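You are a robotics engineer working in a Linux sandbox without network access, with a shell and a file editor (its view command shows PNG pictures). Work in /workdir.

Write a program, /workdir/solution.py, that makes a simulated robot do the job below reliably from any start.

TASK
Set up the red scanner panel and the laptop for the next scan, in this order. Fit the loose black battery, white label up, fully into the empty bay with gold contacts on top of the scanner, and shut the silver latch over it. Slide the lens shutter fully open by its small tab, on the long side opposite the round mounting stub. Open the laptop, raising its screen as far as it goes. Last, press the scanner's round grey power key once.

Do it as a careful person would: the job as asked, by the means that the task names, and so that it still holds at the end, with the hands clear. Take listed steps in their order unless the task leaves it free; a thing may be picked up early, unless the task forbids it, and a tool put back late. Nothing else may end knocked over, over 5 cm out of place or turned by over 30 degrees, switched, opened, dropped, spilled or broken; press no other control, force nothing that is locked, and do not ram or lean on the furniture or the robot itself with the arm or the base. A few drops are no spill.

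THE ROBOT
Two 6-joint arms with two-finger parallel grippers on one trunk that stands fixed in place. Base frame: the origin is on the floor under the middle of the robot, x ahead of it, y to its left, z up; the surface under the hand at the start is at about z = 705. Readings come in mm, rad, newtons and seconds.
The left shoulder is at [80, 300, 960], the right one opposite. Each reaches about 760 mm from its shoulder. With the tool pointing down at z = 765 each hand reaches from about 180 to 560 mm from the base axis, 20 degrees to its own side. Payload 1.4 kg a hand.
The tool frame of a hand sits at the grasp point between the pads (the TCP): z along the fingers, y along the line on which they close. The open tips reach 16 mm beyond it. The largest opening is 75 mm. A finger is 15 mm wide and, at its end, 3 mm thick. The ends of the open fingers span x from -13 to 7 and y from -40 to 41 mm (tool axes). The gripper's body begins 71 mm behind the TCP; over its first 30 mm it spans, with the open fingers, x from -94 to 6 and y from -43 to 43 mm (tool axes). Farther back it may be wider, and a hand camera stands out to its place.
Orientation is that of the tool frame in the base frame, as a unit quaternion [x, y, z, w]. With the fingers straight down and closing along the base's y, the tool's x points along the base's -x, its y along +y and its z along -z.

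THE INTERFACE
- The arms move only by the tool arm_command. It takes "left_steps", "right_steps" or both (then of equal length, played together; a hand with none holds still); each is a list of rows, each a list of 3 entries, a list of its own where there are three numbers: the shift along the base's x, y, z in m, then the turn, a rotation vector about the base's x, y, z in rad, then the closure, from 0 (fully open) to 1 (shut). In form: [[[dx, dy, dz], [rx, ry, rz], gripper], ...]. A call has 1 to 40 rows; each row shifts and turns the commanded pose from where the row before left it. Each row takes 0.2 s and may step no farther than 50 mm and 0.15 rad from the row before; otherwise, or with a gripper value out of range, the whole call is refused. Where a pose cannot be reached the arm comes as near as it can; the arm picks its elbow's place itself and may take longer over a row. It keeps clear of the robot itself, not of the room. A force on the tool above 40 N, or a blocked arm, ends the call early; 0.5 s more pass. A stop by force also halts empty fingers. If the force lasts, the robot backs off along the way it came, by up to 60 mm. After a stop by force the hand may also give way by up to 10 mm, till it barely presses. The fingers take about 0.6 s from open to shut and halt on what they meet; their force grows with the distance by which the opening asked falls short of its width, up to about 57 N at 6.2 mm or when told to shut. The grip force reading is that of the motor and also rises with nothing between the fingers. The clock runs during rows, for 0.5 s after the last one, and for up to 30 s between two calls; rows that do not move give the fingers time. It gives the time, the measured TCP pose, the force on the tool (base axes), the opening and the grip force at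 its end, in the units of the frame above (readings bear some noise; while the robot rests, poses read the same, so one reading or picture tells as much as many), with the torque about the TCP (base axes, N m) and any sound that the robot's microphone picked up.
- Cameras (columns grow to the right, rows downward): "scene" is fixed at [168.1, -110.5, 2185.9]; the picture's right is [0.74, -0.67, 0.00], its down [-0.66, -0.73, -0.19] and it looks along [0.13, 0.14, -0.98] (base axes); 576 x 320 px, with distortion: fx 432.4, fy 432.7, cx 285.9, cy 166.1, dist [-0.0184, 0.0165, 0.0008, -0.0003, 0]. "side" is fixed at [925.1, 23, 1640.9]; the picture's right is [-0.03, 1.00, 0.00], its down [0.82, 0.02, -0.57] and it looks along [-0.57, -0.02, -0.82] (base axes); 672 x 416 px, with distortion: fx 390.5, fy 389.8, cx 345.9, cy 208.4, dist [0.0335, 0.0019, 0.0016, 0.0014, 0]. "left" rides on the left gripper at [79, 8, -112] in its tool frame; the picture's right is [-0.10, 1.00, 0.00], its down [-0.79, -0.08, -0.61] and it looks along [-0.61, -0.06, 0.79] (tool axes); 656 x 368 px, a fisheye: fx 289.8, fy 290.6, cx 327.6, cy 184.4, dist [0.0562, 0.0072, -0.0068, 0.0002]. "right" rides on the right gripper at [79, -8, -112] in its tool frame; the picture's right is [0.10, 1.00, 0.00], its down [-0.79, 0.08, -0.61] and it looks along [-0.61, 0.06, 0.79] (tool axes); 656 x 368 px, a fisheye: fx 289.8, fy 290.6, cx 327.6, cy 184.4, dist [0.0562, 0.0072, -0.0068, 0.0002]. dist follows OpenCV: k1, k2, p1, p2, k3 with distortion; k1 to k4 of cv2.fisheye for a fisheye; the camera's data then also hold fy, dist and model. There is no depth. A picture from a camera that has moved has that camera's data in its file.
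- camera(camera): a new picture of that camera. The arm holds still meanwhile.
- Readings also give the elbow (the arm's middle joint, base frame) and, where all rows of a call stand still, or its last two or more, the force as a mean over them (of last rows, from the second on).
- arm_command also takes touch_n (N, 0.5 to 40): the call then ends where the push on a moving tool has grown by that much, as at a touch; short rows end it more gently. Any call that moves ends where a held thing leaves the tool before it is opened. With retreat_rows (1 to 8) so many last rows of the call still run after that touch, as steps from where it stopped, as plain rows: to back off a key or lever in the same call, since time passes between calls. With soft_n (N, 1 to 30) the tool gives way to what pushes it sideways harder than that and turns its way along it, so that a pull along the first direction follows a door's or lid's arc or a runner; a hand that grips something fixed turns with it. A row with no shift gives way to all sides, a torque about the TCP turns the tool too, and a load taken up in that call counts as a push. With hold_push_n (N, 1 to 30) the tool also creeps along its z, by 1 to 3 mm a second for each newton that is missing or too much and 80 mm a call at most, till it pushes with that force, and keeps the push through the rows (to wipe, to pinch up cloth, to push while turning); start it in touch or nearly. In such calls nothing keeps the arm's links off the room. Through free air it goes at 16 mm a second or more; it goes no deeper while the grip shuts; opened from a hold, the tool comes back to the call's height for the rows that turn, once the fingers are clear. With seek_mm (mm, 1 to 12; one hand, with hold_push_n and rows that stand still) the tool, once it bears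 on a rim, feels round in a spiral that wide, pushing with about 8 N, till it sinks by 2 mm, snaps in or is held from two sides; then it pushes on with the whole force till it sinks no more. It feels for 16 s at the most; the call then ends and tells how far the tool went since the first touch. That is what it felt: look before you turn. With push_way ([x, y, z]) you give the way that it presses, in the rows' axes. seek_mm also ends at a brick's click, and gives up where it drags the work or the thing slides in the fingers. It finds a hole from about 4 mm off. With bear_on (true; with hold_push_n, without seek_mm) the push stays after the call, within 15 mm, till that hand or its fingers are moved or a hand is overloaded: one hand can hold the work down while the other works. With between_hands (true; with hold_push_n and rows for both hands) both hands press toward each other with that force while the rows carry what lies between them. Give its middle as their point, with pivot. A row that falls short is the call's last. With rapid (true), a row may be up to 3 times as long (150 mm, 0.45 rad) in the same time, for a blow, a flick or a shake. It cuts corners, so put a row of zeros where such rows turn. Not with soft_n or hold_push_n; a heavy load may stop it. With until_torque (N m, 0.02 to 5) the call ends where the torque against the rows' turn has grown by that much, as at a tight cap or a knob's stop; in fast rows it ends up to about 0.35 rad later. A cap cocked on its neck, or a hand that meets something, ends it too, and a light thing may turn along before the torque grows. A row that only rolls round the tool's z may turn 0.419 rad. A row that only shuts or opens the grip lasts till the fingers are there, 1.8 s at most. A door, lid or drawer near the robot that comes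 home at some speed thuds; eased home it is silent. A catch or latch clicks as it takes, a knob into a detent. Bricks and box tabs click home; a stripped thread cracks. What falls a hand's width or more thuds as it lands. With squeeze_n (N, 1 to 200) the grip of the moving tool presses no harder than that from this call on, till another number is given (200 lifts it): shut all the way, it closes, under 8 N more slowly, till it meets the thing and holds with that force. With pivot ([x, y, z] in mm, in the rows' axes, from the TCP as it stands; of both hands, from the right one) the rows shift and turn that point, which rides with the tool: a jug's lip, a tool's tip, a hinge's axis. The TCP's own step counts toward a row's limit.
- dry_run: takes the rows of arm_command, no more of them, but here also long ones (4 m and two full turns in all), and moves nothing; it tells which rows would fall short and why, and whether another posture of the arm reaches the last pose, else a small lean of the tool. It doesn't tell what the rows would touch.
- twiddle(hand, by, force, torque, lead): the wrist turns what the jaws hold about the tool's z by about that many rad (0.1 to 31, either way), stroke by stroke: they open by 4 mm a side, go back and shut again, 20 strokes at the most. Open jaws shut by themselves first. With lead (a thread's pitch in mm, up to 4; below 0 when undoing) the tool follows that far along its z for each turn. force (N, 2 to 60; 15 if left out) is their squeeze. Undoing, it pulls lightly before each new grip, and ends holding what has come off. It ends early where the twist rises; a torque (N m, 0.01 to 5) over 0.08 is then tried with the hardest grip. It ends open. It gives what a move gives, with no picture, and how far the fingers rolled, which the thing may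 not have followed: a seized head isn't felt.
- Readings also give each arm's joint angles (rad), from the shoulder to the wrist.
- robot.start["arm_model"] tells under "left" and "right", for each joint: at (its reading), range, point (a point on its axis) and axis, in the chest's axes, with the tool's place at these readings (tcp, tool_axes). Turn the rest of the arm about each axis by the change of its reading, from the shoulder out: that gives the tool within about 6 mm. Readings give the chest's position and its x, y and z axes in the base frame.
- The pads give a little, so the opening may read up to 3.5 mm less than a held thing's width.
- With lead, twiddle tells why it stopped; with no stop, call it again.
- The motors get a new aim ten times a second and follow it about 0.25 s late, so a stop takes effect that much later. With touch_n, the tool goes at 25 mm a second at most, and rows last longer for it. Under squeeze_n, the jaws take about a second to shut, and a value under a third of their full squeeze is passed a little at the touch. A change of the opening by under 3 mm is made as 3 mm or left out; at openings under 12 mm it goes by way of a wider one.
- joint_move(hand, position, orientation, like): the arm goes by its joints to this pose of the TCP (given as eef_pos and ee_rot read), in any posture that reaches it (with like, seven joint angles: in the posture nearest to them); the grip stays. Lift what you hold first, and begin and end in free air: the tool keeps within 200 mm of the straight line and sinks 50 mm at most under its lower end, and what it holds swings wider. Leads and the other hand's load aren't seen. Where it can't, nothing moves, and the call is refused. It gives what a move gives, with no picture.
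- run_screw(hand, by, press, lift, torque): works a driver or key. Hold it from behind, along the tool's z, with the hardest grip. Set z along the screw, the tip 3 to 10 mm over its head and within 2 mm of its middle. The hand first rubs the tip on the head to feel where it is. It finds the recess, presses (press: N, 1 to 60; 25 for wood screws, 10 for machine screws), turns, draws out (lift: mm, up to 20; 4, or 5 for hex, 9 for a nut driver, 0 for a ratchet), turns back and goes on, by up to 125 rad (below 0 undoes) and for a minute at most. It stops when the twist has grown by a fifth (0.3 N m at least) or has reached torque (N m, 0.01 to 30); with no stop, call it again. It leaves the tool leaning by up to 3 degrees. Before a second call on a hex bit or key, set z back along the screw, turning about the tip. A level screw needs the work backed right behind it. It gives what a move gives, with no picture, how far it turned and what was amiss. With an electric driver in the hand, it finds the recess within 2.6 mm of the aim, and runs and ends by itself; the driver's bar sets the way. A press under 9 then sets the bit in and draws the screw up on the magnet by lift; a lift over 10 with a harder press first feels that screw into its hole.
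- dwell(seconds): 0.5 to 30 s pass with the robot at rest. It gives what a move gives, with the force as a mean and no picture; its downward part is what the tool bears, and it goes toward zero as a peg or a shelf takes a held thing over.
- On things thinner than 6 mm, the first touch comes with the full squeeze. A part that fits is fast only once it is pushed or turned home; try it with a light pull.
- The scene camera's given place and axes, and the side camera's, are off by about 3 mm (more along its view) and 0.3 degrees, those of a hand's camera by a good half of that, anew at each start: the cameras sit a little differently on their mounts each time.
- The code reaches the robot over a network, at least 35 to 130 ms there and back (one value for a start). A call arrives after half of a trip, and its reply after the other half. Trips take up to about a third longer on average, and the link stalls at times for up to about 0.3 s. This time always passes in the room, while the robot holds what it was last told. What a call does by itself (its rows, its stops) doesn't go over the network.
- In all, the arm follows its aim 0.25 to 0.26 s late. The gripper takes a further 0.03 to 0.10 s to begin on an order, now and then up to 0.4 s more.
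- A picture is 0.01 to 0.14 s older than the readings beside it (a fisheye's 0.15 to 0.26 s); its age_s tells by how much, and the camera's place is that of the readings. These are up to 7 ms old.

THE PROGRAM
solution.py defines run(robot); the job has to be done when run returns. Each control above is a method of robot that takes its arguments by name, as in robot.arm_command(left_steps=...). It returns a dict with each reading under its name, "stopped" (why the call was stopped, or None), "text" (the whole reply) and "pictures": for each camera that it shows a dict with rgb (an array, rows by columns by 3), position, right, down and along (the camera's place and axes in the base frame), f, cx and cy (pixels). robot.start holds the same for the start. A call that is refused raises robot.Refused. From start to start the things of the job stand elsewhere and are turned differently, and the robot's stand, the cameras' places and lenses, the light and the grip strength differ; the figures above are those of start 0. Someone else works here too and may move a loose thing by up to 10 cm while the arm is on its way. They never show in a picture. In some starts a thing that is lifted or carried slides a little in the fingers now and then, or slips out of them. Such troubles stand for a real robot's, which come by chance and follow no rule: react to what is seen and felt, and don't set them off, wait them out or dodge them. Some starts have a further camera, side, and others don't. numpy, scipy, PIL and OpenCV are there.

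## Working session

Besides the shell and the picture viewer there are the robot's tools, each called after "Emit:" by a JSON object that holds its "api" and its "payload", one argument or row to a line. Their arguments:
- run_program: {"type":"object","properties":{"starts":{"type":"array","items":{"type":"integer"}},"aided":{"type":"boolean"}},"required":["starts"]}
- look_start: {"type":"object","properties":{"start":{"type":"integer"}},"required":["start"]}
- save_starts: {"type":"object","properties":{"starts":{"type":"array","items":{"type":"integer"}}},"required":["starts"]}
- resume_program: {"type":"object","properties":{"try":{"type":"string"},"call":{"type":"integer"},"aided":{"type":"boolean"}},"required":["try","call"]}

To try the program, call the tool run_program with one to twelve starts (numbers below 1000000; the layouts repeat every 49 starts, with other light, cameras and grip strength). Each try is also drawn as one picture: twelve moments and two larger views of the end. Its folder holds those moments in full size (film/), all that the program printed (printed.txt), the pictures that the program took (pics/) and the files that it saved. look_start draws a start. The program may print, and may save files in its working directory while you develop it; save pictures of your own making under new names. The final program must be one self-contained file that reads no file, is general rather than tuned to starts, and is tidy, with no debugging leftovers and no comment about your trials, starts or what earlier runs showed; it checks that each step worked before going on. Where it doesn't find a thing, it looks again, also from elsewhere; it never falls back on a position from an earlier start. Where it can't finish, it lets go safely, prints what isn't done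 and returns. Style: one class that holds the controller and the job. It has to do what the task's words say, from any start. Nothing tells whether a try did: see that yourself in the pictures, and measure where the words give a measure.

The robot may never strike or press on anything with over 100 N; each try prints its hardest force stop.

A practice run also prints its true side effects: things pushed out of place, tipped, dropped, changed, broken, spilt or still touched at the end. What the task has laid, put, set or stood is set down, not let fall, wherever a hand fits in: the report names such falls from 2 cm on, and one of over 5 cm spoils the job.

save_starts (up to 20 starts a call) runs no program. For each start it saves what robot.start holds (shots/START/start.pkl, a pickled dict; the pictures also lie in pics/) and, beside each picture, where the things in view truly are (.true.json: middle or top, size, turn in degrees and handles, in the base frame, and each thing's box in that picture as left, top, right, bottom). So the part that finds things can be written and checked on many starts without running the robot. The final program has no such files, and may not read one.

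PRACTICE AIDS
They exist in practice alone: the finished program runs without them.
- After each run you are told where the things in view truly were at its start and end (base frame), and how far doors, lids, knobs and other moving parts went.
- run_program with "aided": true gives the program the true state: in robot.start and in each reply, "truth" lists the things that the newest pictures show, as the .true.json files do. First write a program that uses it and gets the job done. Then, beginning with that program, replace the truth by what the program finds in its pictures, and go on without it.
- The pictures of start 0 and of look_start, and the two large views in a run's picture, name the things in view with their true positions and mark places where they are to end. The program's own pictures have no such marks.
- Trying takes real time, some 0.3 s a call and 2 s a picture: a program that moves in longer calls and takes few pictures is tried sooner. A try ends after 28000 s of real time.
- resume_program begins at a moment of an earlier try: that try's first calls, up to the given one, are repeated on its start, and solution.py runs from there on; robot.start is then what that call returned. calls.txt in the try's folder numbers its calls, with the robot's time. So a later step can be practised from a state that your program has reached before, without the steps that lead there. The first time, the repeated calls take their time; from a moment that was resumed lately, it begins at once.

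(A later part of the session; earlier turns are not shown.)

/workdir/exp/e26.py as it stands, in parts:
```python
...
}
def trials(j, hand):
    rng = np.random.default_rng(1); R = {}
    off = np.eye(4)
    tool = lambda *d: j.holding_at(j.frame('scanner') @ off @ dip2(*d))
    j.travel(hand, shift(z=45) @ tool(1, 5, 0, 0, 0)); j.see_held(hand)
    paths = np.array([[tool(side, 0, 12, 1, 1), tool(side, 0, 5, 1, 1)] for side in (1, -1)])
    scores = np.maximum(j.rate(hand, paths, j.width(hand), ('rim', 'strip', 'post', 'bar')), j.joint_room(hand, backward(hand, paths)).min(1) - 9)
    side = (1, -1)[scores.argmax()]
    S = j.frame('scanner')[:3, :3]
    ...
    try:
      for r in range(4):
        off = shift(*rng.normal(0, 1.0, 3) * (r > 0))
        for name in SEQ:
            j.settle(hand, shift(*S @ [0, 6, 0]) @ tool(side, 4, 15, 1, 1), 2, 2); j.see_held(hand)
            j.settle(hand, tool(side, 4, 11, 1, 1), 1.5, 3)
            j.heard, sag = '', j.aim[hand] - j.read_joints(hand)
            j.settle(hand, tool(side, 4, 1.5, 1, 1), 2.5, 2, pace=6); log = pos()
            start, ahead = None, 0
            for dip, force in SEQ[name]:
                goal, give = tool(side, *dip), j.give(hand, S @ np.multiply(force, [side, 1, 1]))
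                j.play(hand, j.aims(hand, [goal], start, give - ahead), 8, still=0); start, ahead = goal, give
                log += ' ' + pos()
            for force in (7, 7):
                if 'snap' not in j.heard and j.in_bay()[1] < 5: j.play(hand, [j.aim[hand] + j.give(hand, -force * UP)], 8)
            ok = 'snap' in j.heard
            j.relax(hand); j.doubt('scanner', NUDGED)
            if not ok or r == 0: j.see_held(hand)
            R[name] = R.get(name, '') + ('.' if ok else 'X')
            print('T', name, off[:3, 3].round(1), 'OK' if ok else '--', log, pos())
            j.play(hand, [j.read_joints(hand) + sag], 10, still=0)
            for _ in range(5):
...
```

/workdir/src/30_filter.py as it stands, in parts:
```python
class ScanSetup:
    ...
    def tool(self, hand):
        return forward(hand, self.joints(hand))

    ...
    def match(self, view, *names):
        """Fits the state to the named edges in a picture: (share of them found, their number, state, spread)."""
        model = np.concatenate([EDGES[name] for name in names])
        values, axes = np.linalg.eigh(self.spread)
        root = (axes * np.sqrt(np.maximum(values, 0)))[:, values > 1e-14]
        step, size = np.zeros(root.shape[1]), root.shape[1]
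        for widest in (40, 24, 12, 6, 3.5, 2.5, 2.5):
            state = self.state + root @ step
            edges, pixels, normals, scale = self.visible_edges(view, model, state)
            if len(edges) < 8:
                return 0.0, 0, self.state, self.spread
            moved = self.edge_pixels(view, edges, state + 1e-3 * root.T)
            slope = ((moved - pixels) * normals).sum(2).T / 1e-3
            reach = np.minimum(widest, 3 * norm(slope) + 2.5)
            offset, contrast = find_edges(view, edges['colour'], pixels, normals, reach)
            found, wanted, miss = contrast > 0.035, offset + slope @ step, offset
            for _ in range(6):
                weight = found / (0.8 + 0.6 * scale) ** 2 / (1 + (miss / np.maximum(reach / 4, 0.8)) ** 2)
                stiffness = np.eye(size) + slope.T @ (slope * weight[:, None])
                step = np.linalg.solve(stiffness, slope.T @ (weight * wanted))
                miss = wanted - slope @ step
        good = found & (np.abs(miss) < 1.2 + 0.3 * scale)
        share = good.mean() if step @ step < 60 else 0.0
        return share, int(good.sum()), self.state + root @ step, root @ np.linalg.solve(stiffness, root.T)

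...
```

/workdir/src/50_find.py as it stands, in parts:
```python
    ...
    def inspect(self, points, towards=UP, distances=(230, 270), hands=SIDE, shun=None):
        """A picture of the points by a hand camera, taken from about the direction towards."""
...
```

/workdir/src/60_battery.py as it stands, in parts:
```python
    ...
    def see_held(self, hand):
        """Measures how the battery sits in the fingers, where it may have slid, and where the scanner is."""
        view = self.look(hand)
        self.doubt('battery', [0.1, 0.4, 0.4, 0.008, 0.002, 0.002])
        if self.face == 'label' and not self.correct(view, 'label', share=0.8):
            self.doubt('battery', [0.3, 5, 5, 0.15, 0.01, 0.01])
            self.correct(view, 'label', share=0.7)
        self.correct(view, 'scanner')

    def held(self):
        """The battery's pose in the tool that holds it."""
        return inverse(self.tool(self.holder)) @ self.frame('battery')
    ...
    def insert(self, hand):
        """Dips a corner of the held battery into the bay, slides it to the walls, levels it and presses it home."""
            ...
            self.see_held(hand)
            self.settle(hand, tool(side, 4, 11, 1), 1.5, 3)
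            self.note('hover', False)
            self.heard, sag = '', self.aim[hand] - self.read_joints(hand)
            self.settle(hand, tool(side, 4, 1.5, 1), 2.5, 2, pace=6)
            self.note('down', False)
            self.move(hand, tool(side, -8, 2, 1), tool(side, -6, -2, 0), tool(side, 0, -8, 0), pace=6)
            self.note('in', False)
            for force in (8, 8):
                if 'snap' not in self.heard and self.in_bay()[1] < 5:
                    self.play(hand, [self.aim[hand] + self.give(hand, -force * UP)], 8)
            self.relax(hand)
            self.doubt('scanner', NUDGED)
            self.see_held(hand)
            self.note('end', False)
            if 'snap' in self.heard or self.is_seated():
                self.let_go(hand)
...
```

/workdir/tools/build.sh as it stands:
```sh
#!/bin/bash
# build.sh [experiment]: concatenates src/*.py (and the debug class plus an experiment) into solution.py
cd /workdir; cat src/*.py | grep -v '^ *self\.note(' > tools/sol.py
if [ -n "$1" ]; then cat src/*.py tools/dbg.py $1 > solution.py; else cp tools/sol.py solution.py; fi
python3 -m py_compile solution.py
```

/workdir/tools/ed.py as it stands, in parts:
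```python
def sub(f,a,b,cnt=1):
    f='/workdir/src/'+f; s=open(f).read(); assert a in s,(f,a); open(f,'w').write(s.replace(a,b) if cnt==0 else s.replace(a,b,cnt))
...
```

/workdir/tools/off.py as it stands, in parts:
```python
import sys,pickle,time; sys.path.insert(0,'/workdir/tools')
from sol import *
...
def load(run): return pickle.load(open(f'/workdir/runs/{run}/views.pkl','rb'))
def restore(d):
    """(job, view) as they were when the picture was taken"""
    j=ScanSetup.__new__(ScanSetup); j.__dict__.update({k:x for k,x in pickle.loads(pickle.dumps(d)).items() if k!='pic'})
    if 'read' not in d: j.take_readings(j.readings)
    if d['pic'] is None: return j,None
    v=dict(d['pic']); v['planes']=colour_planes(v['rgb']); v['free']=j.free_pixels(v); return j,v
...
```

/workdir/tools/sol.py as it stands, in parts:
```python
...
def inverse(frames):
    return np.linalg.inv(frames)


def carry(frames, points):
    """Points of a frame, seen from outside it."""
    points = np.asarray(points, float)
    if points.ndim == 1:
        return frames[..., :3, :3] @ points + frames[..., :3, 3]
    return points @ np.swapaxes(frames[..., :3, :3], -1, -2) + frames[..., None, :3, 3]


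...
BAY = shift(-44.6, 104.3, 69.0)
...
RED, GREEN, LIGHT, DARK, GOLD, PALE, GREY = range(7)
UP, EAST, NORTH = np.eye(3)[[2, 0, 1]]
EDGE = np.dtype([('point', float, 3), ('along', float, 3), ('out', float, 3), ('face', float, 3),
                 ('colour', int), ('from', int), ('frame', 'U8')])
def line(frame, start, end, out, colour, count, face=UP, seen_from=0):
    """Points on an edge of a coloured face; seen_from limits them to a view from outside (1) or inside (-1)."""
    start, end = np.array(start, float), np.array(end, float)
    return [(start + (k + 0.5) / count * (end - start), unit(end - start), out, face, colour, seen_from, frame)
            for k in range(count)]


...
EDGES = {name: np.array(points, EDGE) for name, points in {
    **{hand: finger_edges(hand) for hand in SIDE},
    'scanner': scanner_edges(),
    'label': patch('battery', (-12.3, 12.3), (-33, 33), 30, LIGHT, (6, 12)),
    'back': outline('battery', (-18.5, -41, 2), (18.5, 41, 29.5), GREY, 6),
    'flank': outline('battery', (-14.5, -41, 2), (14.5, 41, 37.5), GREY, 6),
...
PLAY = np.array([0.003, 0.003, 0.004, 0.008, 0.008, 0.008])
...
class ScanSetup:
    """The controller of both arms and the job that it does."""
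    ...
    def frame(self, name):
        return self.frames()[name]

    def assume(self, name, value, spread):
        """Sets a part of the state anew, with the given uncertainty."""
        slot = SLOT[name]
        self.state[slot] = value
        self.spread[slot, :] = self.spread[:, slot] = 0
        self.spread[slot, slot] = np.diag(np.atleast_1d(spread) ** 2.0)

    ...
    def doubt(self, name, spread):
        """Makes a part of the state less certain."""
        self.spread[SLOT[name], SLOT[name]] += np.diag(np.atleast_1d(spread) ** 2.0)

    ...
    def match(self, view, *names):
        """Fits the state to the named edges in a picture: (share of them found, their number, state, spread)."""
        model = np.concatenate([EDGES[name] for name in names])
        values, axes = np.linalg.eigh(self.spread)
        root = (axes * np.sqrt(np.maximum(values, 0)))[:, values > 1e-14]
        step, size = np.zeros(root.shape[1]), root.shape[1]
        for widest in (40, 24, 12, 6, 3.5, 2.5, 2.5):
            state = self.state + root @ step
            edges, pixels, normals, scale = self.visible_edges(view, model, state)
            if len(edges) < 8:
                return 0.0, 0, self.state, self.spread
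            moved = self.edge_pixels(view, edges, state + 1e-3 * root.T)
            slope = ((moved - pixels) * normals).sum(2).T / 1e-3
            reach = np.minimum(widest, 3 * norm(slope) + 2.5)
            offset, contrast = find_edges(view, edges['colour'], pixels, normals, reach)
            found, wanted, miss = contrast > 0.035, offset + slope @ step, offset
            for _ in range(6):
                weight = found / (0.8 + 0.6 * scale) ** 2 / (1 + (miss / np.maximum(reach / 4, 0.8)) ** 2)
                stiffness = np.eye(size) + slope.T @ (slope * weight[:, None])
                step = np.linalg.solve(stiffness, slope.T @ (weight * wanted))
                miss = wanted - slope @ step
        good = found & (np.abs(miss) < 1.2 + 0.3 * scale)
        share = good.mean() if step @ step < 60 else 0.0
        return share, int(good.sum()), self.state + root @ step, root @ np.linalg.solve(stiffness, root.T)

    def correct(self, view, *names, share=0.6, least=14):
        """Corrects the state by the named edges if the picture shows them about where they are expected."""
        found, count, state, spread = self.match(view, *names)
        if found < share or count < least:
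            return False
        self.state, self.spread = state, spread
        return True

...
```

View /workdir/v/a.png

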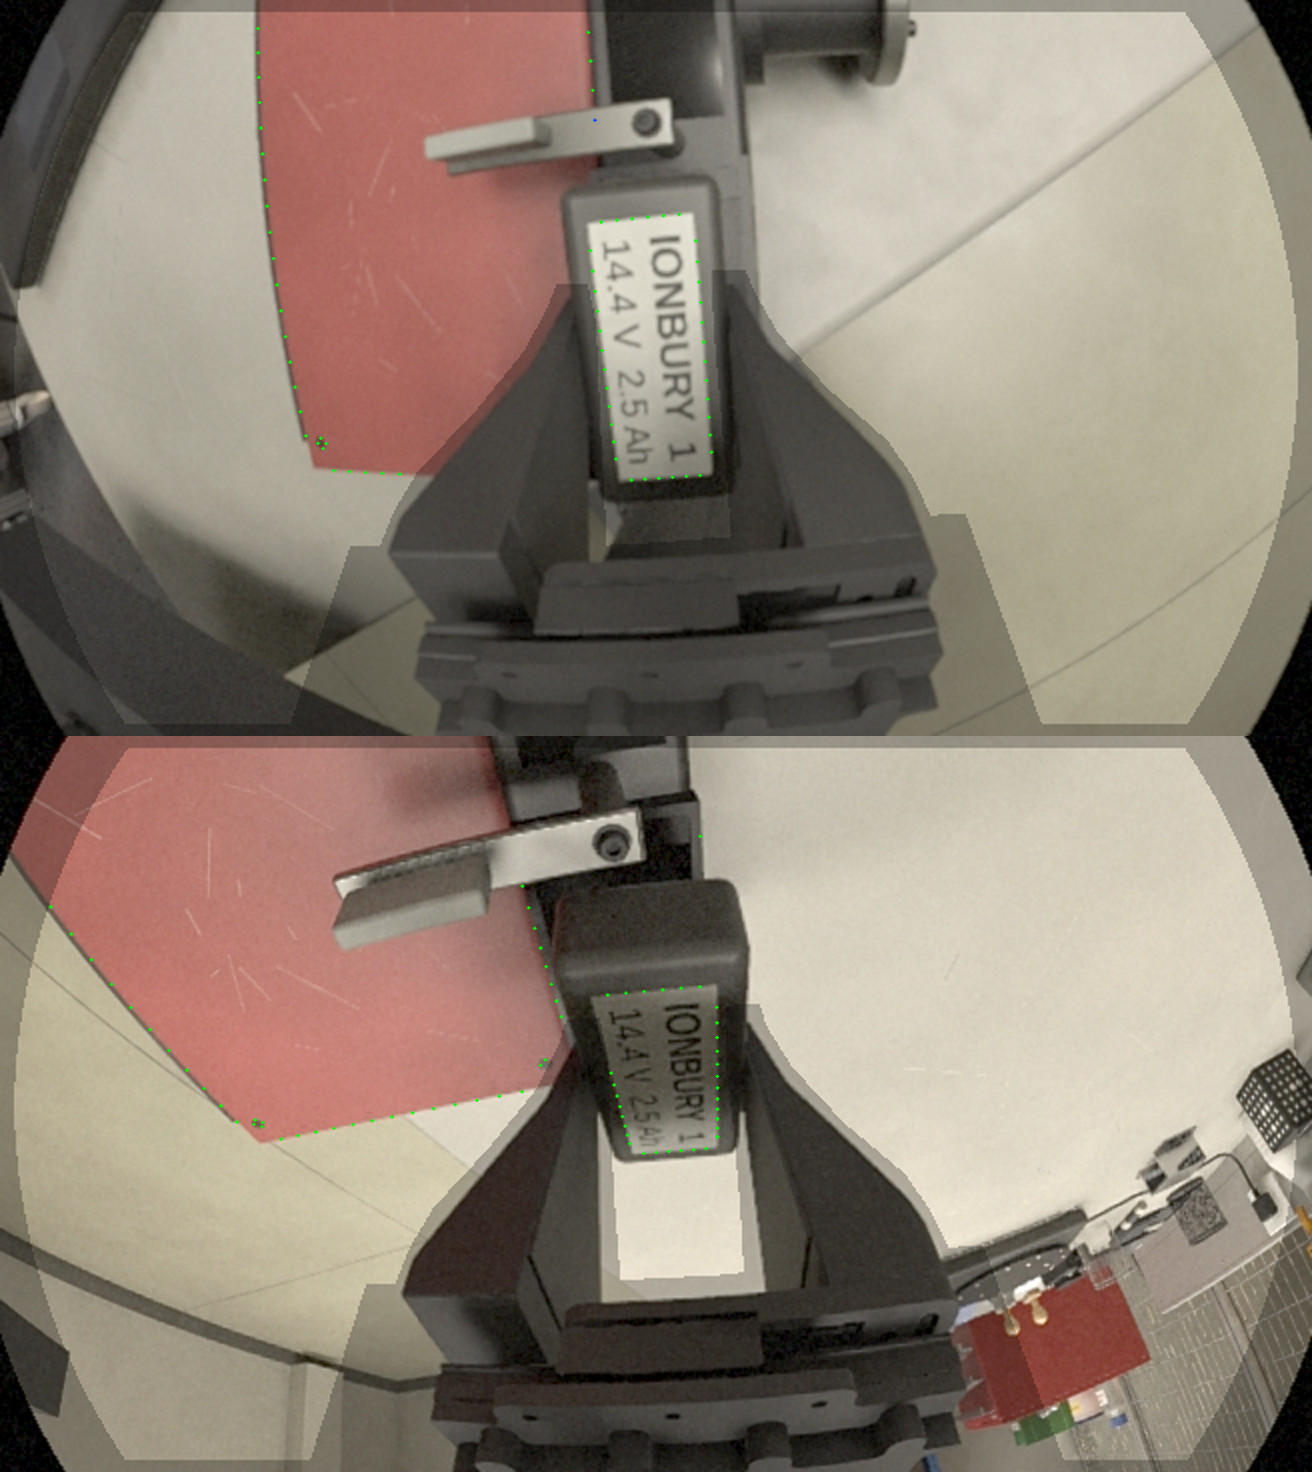

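```bash
cd /workdir && grep -n "latch" src/50_find.py src/90_job.py src/70_controls.py | head -30; cat > /tmp/a.py <<'E'
import pickle,sys,glob,os,inspect,textwrap
src=textwrap.dedent(inspect.getsource(ScanSetup.match)).replace("(0.8 + 0.6 * scale) ** 2","((0.8 + 0.6 * scale) * K[0]) ** 2")
K=[1.0]; sol.K=K; exec(src,sol.__dict__); ScanSetup.match=sol.match
cases=pickle.load(open('/tmp/cases.pkl','rb'))
EDGES['near']=np.array(line('scanner',(-68,31,69),(-68,56,69),-EAST,DARK,10,seen_from=-1)+line('scanner',(-22.1,-20,69.8),(-22.1,45,69.8),-EAST,RED,14),EDGE)
R={}
for run,i,d,c in cases:
    j0,v=restore(d); o=''
    for name,parts,ks,play in (('w+l',['scanner'],1,0),('near',['scanner','near'],1,1),('near.4',['scanner','near'],0.4,1),('latch',['scanner','latch'],1,1),('both',['scanner','near','latch'],1,1),('both.4',['scanner','near','latch'],0.4,1)):
        j=pickle.loads(pickle.dumps(j0)); j.doubt('battery',[0.1,2,3,0.04,0.002,0.002]); j.doubt(j.holder+' play',PLAY*play)
        j.assume('latch',0,0.002)
        K[0]=0.25; j.correct(v,'label',share=0.8); K[0]=ks; ok=j.correct(v,*parts)
        e=carry(inverse(j.frame('scanner')@BAY)@j.frame('battery'),[0,0,15])-[0,0,15]-c
        R.setdefault(name,[]).append(e); o+=' |%s%s'%(' ' if ok else '!',' '.join('%4.1f'%x for x in e))
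    print(run[:3],run[9:],i,o)
for k,v in R.items(): print(k,np.mean(v,0).round(2),np.std(v,0).round(2))
E
tools/py < /tmp/a.py
```

```text
src/90_job.py:32:                 'shut the latch': self.shut_latch,
src/70_controls.py:2:    # --------------------------------------------------------- latch, shutter and key
src/70_controls.py:33:    def plan_latch(self):
src/70_controls.py:34:        bars = LATCH_PIVOT @ turn('z', np.linspace(min(self.value('latch'), 80 * DEG), LATCH_SHUT + 2 * DEG, 6))
src/70_controls.py:35:        return self.plan_slide(carry(bars, [42, -3, 106]), bars[:, :3, 1], ('bar', 'fin'), {'latch': bars})
src/70_controls.py:37:    def shut_latch(self):
src/70_controls.py:38:        """Swings the latch over the battery; it is shut if it was heard to take or is seen there."""
src/70_controls.py:40:            self.bring_within_reach('scanner', self.plan_latch)
src/70_controls.py:41:            self.slide(*self.confirmed(self.plan_latch))
src/70_controls.py:43:            self.assume('latch', LATCH_SHUT, 0.05)
src/70_controls.py:45:            angle = self.measure(next(self.scanner_views(sweep)), 'latch', np.arange(0, 93, 2) * DEG)
src/70_controls.py:46:            self.note('latch %.0f' % (angle / DEG), None)
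src/70_controls.py:48:                self.assume('latch', LATCH_SHUT, 0.02)
057 255 20  |  0.4  0.3  1.0 |  0.4 -0.1  1.1 |  0.1 -0.6  1.3 |  0.4  1.9  1.0 |  0.5  1.8  1.0 |  0.1 -1.0 -0.7
057 255 26  |  0.1 -1.9 -0.7 |  0.1 -1.9 -0.8 |  0.2 -1.9 -0.4 |  0.1 -1.9 -1.2 |  0.2 -1.9 -1.2 |  0.2 -2.0 -1.3
057 262 25  | -0.6 -0.8  1.2 | -0.5 -0.8  1.1 | -0.6 -1.0  1.1 | -0.5 -0.0 -0.1 | -0.5 -0.1 -0.2 | -0.6 -0.9 -1.2
057 265 18  | -1.0  1.4 -0.6 | -1.3  1.5  0.1 | -1.2  1.8  0.5 | -1.2  0.9  0.1 | -1.4  0.9  0.5 | -1.3  0.8  1.2
057 302 14  | -0.3 -2.0 -0.6 | -0.1 -2.1 -0.8 | -0.1 -2.3 -1.0 | -0.1 -2.1 -1.0 | -0.1 -2.1 -1.0 | -0.1 -2.4 -1.2
057 302 20  | -0.4 -8.5 -0.3 |  0.0 -7.9 -0.8 |  0.1 -2.9 -1.3 |  0.1 -3.6 -2.3 | -0.0 -3.6 -2.3 | -1.8 -4.8  5.1
057 333 14  | -1.9 -1.2  5.3 | -1.6 -1.4  4.7 | -1.6 -1.4  4.9 | -1.0  0.6  3.5 | -0.9  0.6  3.4 | -0.9  0.7  3.3
057 369 19  |  0.7  2.3  1.1 |  0.5  2.4  1.5 |  0.4  2.6  1.2 |  0.5  1.2  1.7 |  0.3  1.2  2.0 |  0.2  1.2  2.0
057 375 17  |  0.2  2.7 -0.0 |  0.1  2.8  0.3 |  0.6  3.4  0.8 |  0.0  2.1 -0.2 | -0.3  1.8  0.2 | -0.0  1.6  0.8
057 393 19  |  1.0  0.2  0.6 |  0.7 -3.3  0.9 |  0.8 -0.7  0.7 |  0.8  1.6  0.6 |  0.8  1.5  0.6 |  0.7  1.4  0.2
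057 407 14  | -1.7 -0.3  1.1 | -1.5 -0.3  0.8 | -1.3 -0.2  0.9 | -1.5  0.5  0.8 | -1.3  0.5  0.7 | -0.9  0.6  1.2
057 407 20  | -0.6  1.0  1.1 | -0.5  1.0  1.1 | -0.5  1.0  1.3 | -0.7  0.6  2.3 | -0.7  0.6  2.3 | -0.7  0.9  4.7
057 415 14  | -1.4  0.3 -1.0 | -1.3  0.2 -1.1 | -0.8  0.8 -0.6 | -1.2  0.7 -1.1 | -1.2  0.7 -1.0 | -0.8  0.7 -0.1
057 427 14  | -0.3  1.8  0.1 | -0.4  1.7  0.3 | -0.3  1.6  0.9 | -0.4  1.4  0.6 | -0.5  1.4  0.7 | -0.3  1.5  1.5
057 436 14  | -0.4  0.7 -0.2 | -0.4  0.7 -0.2 | -0.3  1.1  0.2 | -0.4  1.4 -0.2 | -0.2  1.4 -0.3 | -0.2  1.5  0.4
059 407 14  | -1.2 -1.2  0.9 | -0.9 -1.3  0.6 | -0.3 -0.8 -0.2 | -0.6  0.3 -0.1 | -0.5  0.2 -0.1 | -0.1  0.3 -0.4
059 407 20  |  0.3  0.8  1.3 |  0.3  0.7  1.4 |  0.2  0.4  1.7 |  0.3  0.7  1.7 |  0.2  0.7  1.7 |  0.3  0.8  2.2
060 255 20  | -0.1 -0.3  0.9 | -0.3 -0.5  0.9 | -0.9 -1.2  0.0 | -0.3 -0.5  0.9 | -0.3 -0.5  0.9 | -0.9 -1.2  0.0
060 255 26  | -1.4 -1.9 -0.9 | -1.4 -1.9 -0.9 | -1.4 -1.9 -0.9 | -1.4 -1.8 -0.9 | -1.4 -1.9 -0.9 | -1.4 -1.9 -0.9
060 265 18  | -1.3  2.3 -0.7 | -1.8  2.2  0.1 | -1.6  2.3  0.5 | -1.5  1.2 -0.1 | -2.0  1.3  0.6 | -1.9  1.3  1.1
060 265 24  |  1.3  3.7 -1.8 |  0.5  1.7  1.2 |  0.6  1.3  2.0 |  0.4  1.2  1.1 |  0.5  1.2  1.6 |  0.6  1.3  1.9
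060 302 14  | -0.2 -2.7 -1.1 | -0.1 -2.8 -1.2 | -0.1 -2.8 -1.0 | -0.1 -2.7 -1.7 | -0.1 -2.7 -1.7 | -0.1 -3.0 -2.0
060 302 20  |  0.3 -2.8 -1.2 |  0.4 -2.8 -1.3 |  0.3 -2.9 -1.3 |  0.3 -2.9 -1.6 |  0.4 -2.9 -1.6 |  0.4 -3.0 -1.6
060 333 14  | -1.0 -0.1  4.5 | -0.9 -0.2  3.6 | -0.9  0.4  2.6 | -0.7  1.2  2.9 | -0.6  1.2  2.8 | -0.8  1.1  2.1
060 333 20  | -1.2  1.4  2.5 | -1.3  1.4  2.6 | -1.4  1.1  2.8 | -0.9  2.2  1.5 | -1.0  2.2  1.5 | -1.1  1.9  0.3
060 375 18  | -0.0  2.5 -0.0 | -0.2  2.4  0.4 | -0.1  2.4  0.8 | -0.5  1.5  0.3 | -0.7  1.4  0.6 | -0.5  1.1  1.3
060 375 24  | -0.2  4.1 -0.0 | -0.3  3.7  0.6 | -0.3  3.0  1.2 | -0.3  1.2  1.7 | -0.3  1.2  1.8 | -0.3  1.0  2.2
060 399 18  | -2.2 -2.0 -0.1 | -2.0 -2.0 -0.4 | -2.0 -2.1 -0.6 | -1.9 -1.7 -1.1 | -1.9 -1.7 -1.1 | -2.2 -2.0  0.6
060 399 24  | -1.9 -2.7 -1.7 | -1.9 -2.7 -1.8 | -1.9 -2.8 -2.2 | -1.9 -2.8 -2.2 | -1.9 -2.8 -2.2 | -1.9 -2.8 -2.2
060 415 14  | -2.9  0.1  0.7 | -0.7  0.1 -1.3 | -0.2  0.2 -0.9 | -2.8  0.6  0.6 | -0.7  0.3 -1.1 | -0.1  0.4 -0.4
060 415 20  |  0.4  2.1 -0.2 |  0.4  2.0 -0.2 |  0.5  2.0  0.3 |  0.4  1.5  0.7 |  0.4  1.4  0.5 |  0.5  1.5  1.0
060 436 14  |  0.1  0.9 -0.8 |  0.0  0.9 -0.6 |  0.2  1.1 -0.3 |  0.1  1.1 -0.6 |  0.0  1.1 -0.5 |  0.2  1.2  0.2
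060 436 20  | -0.1  2.4 -0.5 | -0.1  2.4 -0.4 | -0.1  2.3  0.1 | -0.3  1.7  1.3 | -0.3  1.7  1.3 | -0.0  1.7  1.7
061 333 21  | -2.0 -1.3  6.2 | -2.1 -1.4  6.4 | -2.3 -1.6  6.4 | -0.8  1.2  3.8 | -1.1  1.2  4.0 | -1.2  1.0  2.4
061 333 27  | -1.2  1.1  4.8 | -1.2  0.9  4.7 | -1.5  0.1  4.6 | -1.1  1.1  3.9 | -1.2  1.1  3.9 | -1.2  0.8  2.3
061 407 21  | -1.5 -1.4  2.0 | -1.2 -1.5  1.7 | -0.9 -1.4  1.4 | -1.0 -0.1  1.1 | -1.0 -0.1  1.1 | -0.4 -0.1  0.7
061 407 27  | -0.4  1.5  2.7 | -0.4  1.5  2.8 | -0.5  1.1  2.7 |  0.1  2.7  2.1 |  0.1  2.7  2.1 |  0.2  2.7  2.3
w+l [-0.6   0.07  0.69] [0.94 2.3  1.89]
near [-0.56 -0.13  0.73] [0.79 2.22 1.8 ]
near.4 [-0.5   0.05  0.82] [0.81 1.81 1.77]
latch [-0.54  0.33  0.54] [0.79 1.6  1.56]
both [-0.51  0.3   0.56] [0.71 1.6  1.59]
both.4 [-0.49  0.1   0.84] [0.74 1.71 1.67]
```

```bash
cd /workdir && cat > /tmp/e.py <<'E'
import sys; sys.path.insert(0,'/workdir/tools')
from ed import *
sub('30_filter.py',"""            found, wanted, miss = contrast > 0.035, offset + slope @ step, offset
            for _ in range(6):
                weight = found / (0.8 + 0.6 * scale) ** 2 / (1 + (miss / np.maximum(reach / 4, 0.8)) ** 2)
""","""            found, wanted, miss = contrast > 0.035, offset + slope @ step, offset
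            noise = 0.6 if names == ('label',) else 0.8 + 0.6 * scale    # the label's edges are the sharpest
            for _ in range(6):
                weight = found / noise ** 2 / (1 + (miss / np.maximum(reach / 4, 0.8)) ** 2)
""")
sub('60_battery.py',"""        self.doubt('battery', [0.1, 0.4, 0.4, 0.008, 0.002, 0.002])
""","""        self.doubt('battery', [0.1, 2, 3, 0.04, 0.002, 0.002] if self.face == 'label' else [0.1, 0.4, 0.4, 0.01, 0, 0])
""")
sub('60_battery.py',"""            self.correct(view, 'label', share=0.7)
        self.correct(view, 'scanner')
""","""            self.correct(view, 'label', share=0.7)
        self.doubt(hand + ' play', PLAY)
        if not self.correct(view, 'scanner', 'latch'):
            self.correct(view, 'scanner')
""")
E
python3 /tmp/e.py; python3 - <<'E'
s=open('/workdir/exp/e26.py').read()
a=s.index("SEQ = {"); b=s.index("def trials")
s=s[:a]+'''SEQ = {
 'F': [((-2, 2, 1, 1), (4.5, 5, 0)), ((-1, -2, 0, 0), (3, 3.5, 0)), ((0, -8, 0, 0), (0, 0, 0))],
 'B': [((0, 1.5, 1, 1), (4.5, 4.5, 0)), ((0, 0, 0.5, 0), (3, 3, 0)), ((0, -1, 0, 0), (0, 6, 0)), ((0, -8, 0, 0), (0, 0, 0))],
 'C': [((0, 1.5, 1, 1), (0, 4, 0)), ((0, 1.5, 1, 1), (5, 3, 0)), ((0, -2, 0, 0), (3, 3, 0)), ((0, -8, 0, 0), (0, 0, 0))],
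}
'''+s[b:]
s=s.replace("start, ahead = None, 0","start, ahead = tool(side, 4, 1.5, 1, 1), 0").replace("for force in (7, 7)","for force in (8, 8)")
open('/workdir/exp/e26.py','w').write(s)
E
tools/build.sh exp/e26.py && echo ok
```

```text
ok
```

Emit:
{"api": "run_program", "payload": {
  "starts": [333,407,265,255,436,399],
  "aided": true
}}

```text
start 333: the program ran to its end; ended at 265 s after 221 calls; force stops 0; side effects: battery is still touched; picture: runs/062_start333/film.png
truly, at the start (base frame, mm): red scanner panel middle [462.0, 59.0, 755.0], turned 103.0 degrees; battery latch middle [413.0, 36.0, 811.0], turned to 90.0 degrees (shut 0.0, open 90.0); lens shutter middle [447.0, 184.0, 742.0], slid to 0.0 (shut 0.0, open 34.0); laptop lid middle [563.0, 549.0, 815.0], turned to 30.0 degrees (shut 0.0, open 110.0); scanner power key middle [590.0, 47.0, 775.0], slid to -0.0 (shut 0.0, open 2.0); battery pack middle [212.0, 283.0, 720.0], turned -45.0 degrees; laptop space key middle [497.0, 561.0, 738.0], slid to -0.0 (shut 0.0, open 2.0); laptop middle [527.0, 553.0, 725.0], turned -42.0 degrees; scanner scan key middle [551.0, 38.0, 775.0], slid to -0.0 (shut 0.0, open 2.0); laptop enter key middle [624.0, 496.0, 738.0], slid to -0.0 (shut 0.0, open 2.0); laptop escape key middle [475.0, 710.0, 738.0], slid to -0.0 (shut 0.0, open 2.0)
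truly, at the end (base frame, mm): red scanner panel middle [458.0, 61.0, 755.0], turned 101.0 degrees; battery latch middle [409.0, 39.0, 811.0], turned to 90.0 degrees (shut 0.0, open 90.0); lens shutter middle [446.0, 187.0, 742.0], slid to -0.0 (shut 0.0, open 34.0); laptop lid middle [563.0, 549.0, 815.0], turned to 30.0 degrees (shut 0.0, open 110.0); scanner power key middle [585.0, 47.0, 775.0], slid to -0.0 (shut 0.0, open 2.0); battery pack middle [362.0, -2.0, 795.0], turned 102.0 degrees; scanner scan key middle [546.0, 39.0, 775.0], slid to -0.0 (shut 0.0, open 2.0)
truly, parts that move: battery latch turns from 0 (shut) to 90 (open) degrees: 90 at the start, 90 to 90 on the way, 90 at the end; lens shutter slides from 0 (shut) to 34 (open) mm: 0 at the start, 0 to 0 on the way, -0 at the end; laptop lid turns from 0 (shut) to 110 (open) degrees: 30 at the start, 30 to 30 on the way, 30 at the end; scanner power key slides from 0 (shut) to 2 (open) mm: -0 at the start, -0 to -0 on the way, -0 at the end; laptop space key slides from 0 (shut) to 2 (open) mm: -0 at the start, -0 to -0 on the way, -0 at the end; scanner scan key slides from 0 (shut) to 2 (open) mm: -0 at the start, -0 to -0 on the way, -0 at the end; laptop enter key slides from 0 (shut) to 2 (open) mm: -0 at the start, -0 to -0 on the way, -0 at the end; laptop escape key slides from 0 (shut) to 2 (open) mm: -0 at the start, -0 to -0 on the way, -0 at the end

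start 407: the program ran to its end; ended at 252 s after 215 calls; force stops 0; side effects: battery is still touched; picture: runs/062_start407/film.png
truly, at the start (base frame, mm): red scanner panel middle [286.0, -70.0, 755.0], turned -21.0 degrees; battery latch middle [294.0, -16.0, 811.0], turned to 90.0 degrees (shut 0.0, open 90.0); lens shutter middle [399.0, -127.0, 742.0], slid to 0.0 (shut 0.0, open 34.0); laptop lid middle [737.0, 140.0, 815.0], turned to 30.0 degrees (shut 0.0, open 110.0); scanner power key middle [206.0, -170.0, 775.0], slid to -0.0 (shut 0.0, open 2.0); battery pack middle [300.0, 200.0, 720.0], turned -90.0 degrees; scanner scan key middle [220.0, -132.0, 775.0], slid to -0.0 (shut 0.0, open 2.0); laptop space key middle [698.0, 196.0, 738.0], slid to -0.0 (shut 0.0, open 2.0); laptop middle [714.0, 168.0, 725.0], turned -87.0 degrees; laptop escape key middle [788.0, 316.0, 738.0], slid to -0.0 (shut 0.0, open 2.0); laptop cord middle [616.0, 431.0, 540.0]; laptop enter key middle [742.0, 60.0, 738.0], slid to -0.0 (shut 0.0, open 2.0)
truly, at the end (base frame, mm): red scanner panel middle [284.0, -68.0, 755.0], turned -20.0 degrees; battery latch middle [290.0, -14.0, 811.0], turned to 89.9 degrees (shut 0.0, open 90.0); lens shutter middle [398.0, -123.0, 742.0], slid to 0.0 (shut 0.0, open 34.0); laptop lid middle [737.0, 140.0, 815.0], turned to 30.0 degrees (shut 0.0, open 110.0); scanner power key middle [205.0, -169.0, 775.0], slid to -0.0 (shut 0.0, open 2.0); battery pack middle [277.0, 41.0, 804.0], turned -20.0 degrees; scanner scan key middle [219.0, -132.0, 775.0], slid to -0.0 (shut 0.0, open 2.0)
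truly, parts that move: battery latch turns from 0 (shut) to 90 (open) degrees: 90 at the start, 89.7 to 90 on the way, 89.9 at the end; lens shutter slides from 0 (shut) to 34 (open) mm: 0 at the start, 0 to 0 on the way, 0 at the end; laptop lid turns from 0 (shut) to 110 (open) degrees: 30 at the start, 30 to 30 on the way, 30 at the end; scanner power key slides from 0 (shut) to 2 (open) mm: -0 at the start, -0 to -0 on the way, -0 at the end; scanner scan key slides from 0 (shut) to 2 (open) mm: -0 at the start, -0 to -0 on the way, -0 at the end; laptop space key slides from 0 (shut) to 2 (open) mm: -0 at the start, -0 to -0 on the way, -0 at the end; laptop escape key slides from 0 (shut) to 2 (open) mm: -0 at the start, -0 to -0 on the way, -0 at the end; laptop enter key slides from 0 (shut) to 2 (open) mm: -0 at the start, -0 to -0 on the way, -0 at the end

start 265: the program ran to its end; ended at 300 s after 236 calls; force stops 0; side effects: battery is still touched; picture: runs/062_start265/film.png
truly, at the start (base frame, mm): red scanner panel middle [371.0, -200.0, 755.0], turned 157.0 degrees; battery latch middle [361.0, -253.0, 811.0], turned to 90.0 degrees (shut 0.0, open 90.0); lens shutter middle [261.0, -138.0, 742.0], slid to 0.0 (shut 0.0, open 34.0); laptop lid middle [737.0, 140.0, 815.0], turned to 30.0 degrees (shut 0.0, open 110.0); scanner power key middle [456.0, -103.0, 775.0], slid to -0.0 (shut 0.0, open 2.0); scanner scan key middle [440.0, -140.0, 775.0], slid to -0.0 (shut 0.0, open 2.0); battery pack middle [300.0, 200.0, 720.0], turned -90.0 degrees; laptop space key middle [698.0, 196.0, 738.0], slid to -0.0 (shut 0.0, open 2.0); laptop middle [714.0, 168.0, 725.0], turned -87.0 degrees; laptop escape key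 middle [788.0, 316.0, 738.0], slid to -0.0 (shut 0.0, open 2.0); laptop cord middle [616.0, 431.0, 540.0]; laptop plug middle [660.0, 402.0, 550.0], turned 180.0 degrees; laptop enter key middle [742.0, 60.0, 738.0], slid to -0.0 (shut 0.0, open 2.0)
truly, at the end (base frame, mm): red scanner panel middle [370.0, -201.0, 755.0], turned 157.0 degrees; battery latch middle [360.0, -254.0, 811.0], turned to 89.9 degrees (shut 0.0, open 90.0); lens shutter middle [260.0, -139.0, 742.0], slid to 0.0 (shut 0.0, open 34.0); laptop lid middle [737.0, 140.0, 815.0], turned to 30.0 degrees (shut 0.0, open 110.0); scanner power key middle [455.0, -105.0, 775.0], slid to -0.0 (shut 0.0, open 2.0); battery pack middle [368.0, -314.0, 813.0], turned 156.0 degrees; scanner scan key middle [439.0, -142.0, 775.0], slid to -0.0 (shut 0.0, open 2.0)
truly, parts that move: battery latch turns from 0 (shut) to 90 (open) degrees: 90 at the start, 89.9 to 90 on the way, 89.9 at the end; lens shutter slides from 0 (shut) to 34 (open) mm: 0 at the start, 0 to 0 on the way, 0 at the end; laptop lid turns from 0 (shut) to 110 (open) degrees: 30 at the start, 30 to 30 on the way, 30 at the end; scanner power key slides from 0 (shut) to 2 (open) mm: -0 at the start, -0 to -0 on the way, -0 at the end; scanner scan key slides from 0 (shut) to 2 (open) mm: -0 at the start, -0 to -0 on the way, -0 at the end; laptop space key slides from 0 (shut) to 2 (open) mm: -0 at the start, -0 to -0 on the way, -0 at the end; laptop escape key slides from 0 (shut) to 2 (open) mm: -0 at the start, -0 to -0 on the way, -0 at the end; laptop enter key slides from 0 (shut) to 2 (open) mm: -0 at the start, -0 to -0 on the way, -0 at the end

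start 255: the program ran to its end; ended at 305 s after 227 calls; force stops 0; side effects: battery is still touched; picture: runs/062_start255/film.png
truly, at the start (base frame, mm): red scanner panel middle [375.0, 6.0, 755.0], turned 0.0 degrees; battery latch middle [363.0, 59.0, 811.0], turned to 90.0 degrees (shut 0.0, open 90.0); lens shutter middle [500.0, -7.0, 742.0], slid to 0.0 (shut 0.0, open 34.0); laptop lid middle [737.0, 140.0, 815.0], turned to 30.0 degrees (shut 0.0, open 110.0); scanner power key middle [335.0, -116.0, 775.0], slid to -0.0 (shut 0.0, open 2.0); battery pack middle [300.0, 200.0, 720.0], turned -90.0 degrees; scanner scan key middle [335.0, -76.0, 775.0], slid to -0.0 (shut 0.0, open 2.0); laptop space key middle [698.0, 196.0, 738.0], slid to -0.0 (shut 0.0, open 2.0); laptop middle [714.0, 168.0, 725.0], turned -87.0 degrees; laptop cord middle [616.0, 431.0, 540.0]; laptop enter key middle [742.0, 60.0, 738.0], slid to -0.0 (shut 0.0, open 2.0)
truly, at the end (base frame, mm): red scanner panel middle [374.0, 6.0, 755.0], turned 0.0 degrees; battery latch middle [362.0, 59.0, 811.0], turned to 90.0 degrees (shut 0.0, open 90.0); lens shutter middle [500.0, -7.0, 742.0], slid to 0.0 (shut 0.0, open 34.0); laptop lid middle [737.0, 140.0, 815.0], turned to 30.0 degrees (shut 0.0, open 110.0); scanner power key middle [334.0, -116.0, 775.0], slid to -0.0 (shut 0.0, open 2.0); battery pack middle [328.0, 113.0, 801.0], turned 0.0 degrees; scanner scan key middle [334.0, -76.0, 775.0], slid to -0.0 (shut 0.0, open 2.0); laptop space key middle [698.0, 196.0, 738.0], slid to -0.0 (shut 0.0, open 2.0); laptop middle [714.0, 168.0, 725.0], turned -87.0 degrees; laptop enter key middle [742.0, 60.0, 738.0], slid to -0.0 (shut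 0.0, open 2.0)
truly, parts that move: battery latch turns from 0 (shut) to 90 (open) degrees: 90 at the start, 90 to 90 on the way, 90 at the end; lens shutter slides from 0 (shut) to 34 (open) mm: 0 at the start, 0 to 0 on the way, 0 at the end; laptop lid turns from 0 (shut) to 110 (open) degrees: 30 at the start, 30 to 30 on the way, 30 at the end; scanner power key slides from 0 (shut) to 2 (open) mm: -0 at the start, -0 to -0 on the way, -0 at the end; scanner scan key slides from 0 (shut) to 2 (open) mm: -0 at the start, -0 to -0 on the way, -0 at the end; laptop space key slides from 0 (shut) to 2 (open) mm: -0 at the start, -0 to -0 on the way, -0 at the end; laptop enter key slides from 0 (shut) to 2 (open) mm: -0 at the start, -0 to -0 on the way, -0 at the end; laptop power key slides from 0 (shut) to 2 (open) mm: -0 at the start, -0 to -0 on the way, -0 at the end

start 436: the program ran to its end; ended at 258 s after 222 calls; force stops 0; side effects: battery is still touched; picture: runs/062_start436/film.png
truly, at the start (base frame, mm): red scanner panel middle [325.0, -85.0, 755.0], turned -24.0 degrees; battery latch middle [335.0, -32.0, 811.0], turned to 90.0 degrees (shut 0.0, open 90.0); lens shutter middle [435.0, -148.0, 742.0], slid to 0.0 (shut 0.0, open 34.0); laptop lid middle [737.0, 90.0, 815.0], turned to 30.0 degrees (shut 0.0, open 110.0); scanner power key middle [240.0, -181.0, 775.0], slid to -0.0 (shut 0.0, open 2.0); scanner scan key middle [256.0, -145.0, 775.0], slid to -0.0 (shut 0.0, open 2.0); battery pack middle [300.0, 150.0, 720.0], turned -90.0 degrees; laptop space key middle [698.0, 146.0, 738.0], slid to -0.0 (shut 0.0, open 2.0); laptop middle [714.0, 118.0, 725.0], turned -87.0 degrees; laptop cord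 middle [616.0, 381.0, 540.0]; laptop escape key middle [788.0, 266.0, 738.0], slid to -0.0 (shut 0.0, open 2.0)
truly, at the end (base frame, mm): red scanner panel middle [321.0, -81.0, 755.0], turned -22.0 degrees; battery latch middle [330.0, -28.0, 811.0], turned to 90.0 degrees (shut 0.0, open 90.0); lens shutter middle [432.0, -142.0, 742.0], slid to 0.0 (shut 0.0, open 34.0); laptop lid middle [737.0, 90.0, 815.0], turned to 30.0 degrees (shut 0.0, open 110.0); scanner power key middle [238.0, -179.0, 775.0], slid to -0.0 (shut 0.0, open 2.0); battery pack middle [318.0, 33.0, 798.0], turned -21.0 degrees; scanner scan key middle [254.0, -142.0, 775.0], slid to -0.0 (shut 0.0, open 2.0); laptop space key middle [698.0, 146.0, 738.0], slid to -0.0 (shut 0.0, open 2.0); laptop middle [714.0, 118.0, 725.0], turned -87.0 degrees; laptop enter key middle [742.0, 10.0, 738.0], slid to -0.0 (shut 0.0, open 2.0)
truly, parts that move: battery latch turns from 0 (shut) to 90 (open) degrees: 90 at the start, 89.8 to 90 on the way, 90 at the end; lens shutter slides from 0 (shut) to 34 (open) mm: 0 at the start, 0 to 0 on the way, 0 at the end; laptop lid turns from 0 (shut) to 110 (open) degrees: 30 at the start, 30 to 30 on the way, 30 at the end; scanner power key slides from 0 (shut) to 2 (open) mm: -0 at the start, -0 to -0 on the way, -0 at the end; scanner scan key slides from 0 (shut) to 2 (open) mm: -0 at the start, -0 to -0 on the way, -0 at the end; laptop space key slides from 0 (shut) to 2 (open) mm: -0 at the start, -0 to -0 on the way, -0 at the end; laptop escape key slides from 0 (shut) to 2 (open) mm: -0 at the start, -0 to -0 on the way, -0 at the end; laptop enter key slides from 0 (shut) to 2 (open) mm: -0 at the start, -0 to -0 on the way, -0 at the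 end

start 399: the program ran to its end; ended at 289 s after 224 calls; force stops 0; side effects: battery is still touched; picture: runs/062_start399/film.png
truly, at the start (base frame, mm): red scanner panel middle [321.0, -169.0, 755.0], turned -9.0 degrees; battery latch middle [318.0, -115.0, 811.0], turned to 90.0 degrees (shut 0.0, open 90.0); lens shutter middle [443.0, -203.0, 742.0], slid to 0.0 (shut 0.0, open 34.0); laptop lid middle [687.0, 140.0, 815.0], turned to 30.0 degrees (shut 0.0, open 110.0); scanner power key middle [262.0, -283.0, 775.0], slid to -0.0 (shut 0.0, open 2.0); scanner scan key middle [268.0, -243.0, 775.0], slid to -0.0 (shut 0.0, open 2.0); battery pack middle [250.0, 200.0, 720.0], turned -90.0 degrees; laptop space key middle [648.0, 196.0, 738.0], slid to -0.0 (shut 0.0, open 2.0); laptop middle [664.0, 168.0, 725.0], turned -87.0 degrees; laptop escape key middle [738.0, 316.0, 738.0], slid to -0.0 (shut 0.0, open 2.0); laptop enter key middle [692.0, 60.0, 738.0], slid to -0.0 (shut 0.0, open 2.0); laptop cord middle [566.0, 431.0, 540.0]
truly, at the end (base frame, mm): red scanner panel middle [318.0, -171.0, 755.0], turned -8.0 degrees; battery latch middle [314.0, -117.0, 811.0], turned to 90.0 degrees (shut 0.0, open 90.0); lens shutter middle [440.0, -202.0, 742.0], slid to 0.0 (shut 0.0, open 34.0); laptop lid middle [687.0, 140.0, 815.0], turned to 30.0 degrees (shut 0.0, open 110.0); scanner power key middle [261.0, -286.0, 775.0], slid to -0.0 (shut 0.0, open 2.0); battery pack middle [289.0, -61.0, 811.0], turned -9.0 degrees; scanner scan key middle [267.0, -247.0, 775.0], slid to -0.0 (shut 0.0, open 2.0); laptop middle [664.0, 168.0, 725.0], turned -87.0 degrees
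truly, parts that move: battery latch turns from 0 (shut) to 90 (open) degrees: 90 at the start, 90 to 90 on the way, 90 at the end; lens shutter slides from 0 (shut) to 34 (open) mm: 0 at the start, 0 to 0 on the way, 0 at the end; laptop lid turns from 0 (shut) to 110 (open) degrees: 30 at the start, 30 to 30 on the way, 30 at the end; scanner power key slides from 0 (shut) to 2 (open) mm: -0 at the start, -0 to -0 on the way, -0 at the end; scanner scan key slides from 0 (shut) to 2 (open) mm: -0 at the start, -0 to -0 on the way, -0 at the end; laptop space key slides from 0 (shut) to 2 (open) mm: -0 at the start, -0 to -0 on the way, -0 at the end; laptop escape key slides from 0 (shut) to 2 (open) mm: -0 at the start, -0 to -0 on the way, -0 at the end; laptop enter key slides from 0 (shut) to 2 (open) mm: -0 at the start, -0 to -0 on the way, -0 at the end
```

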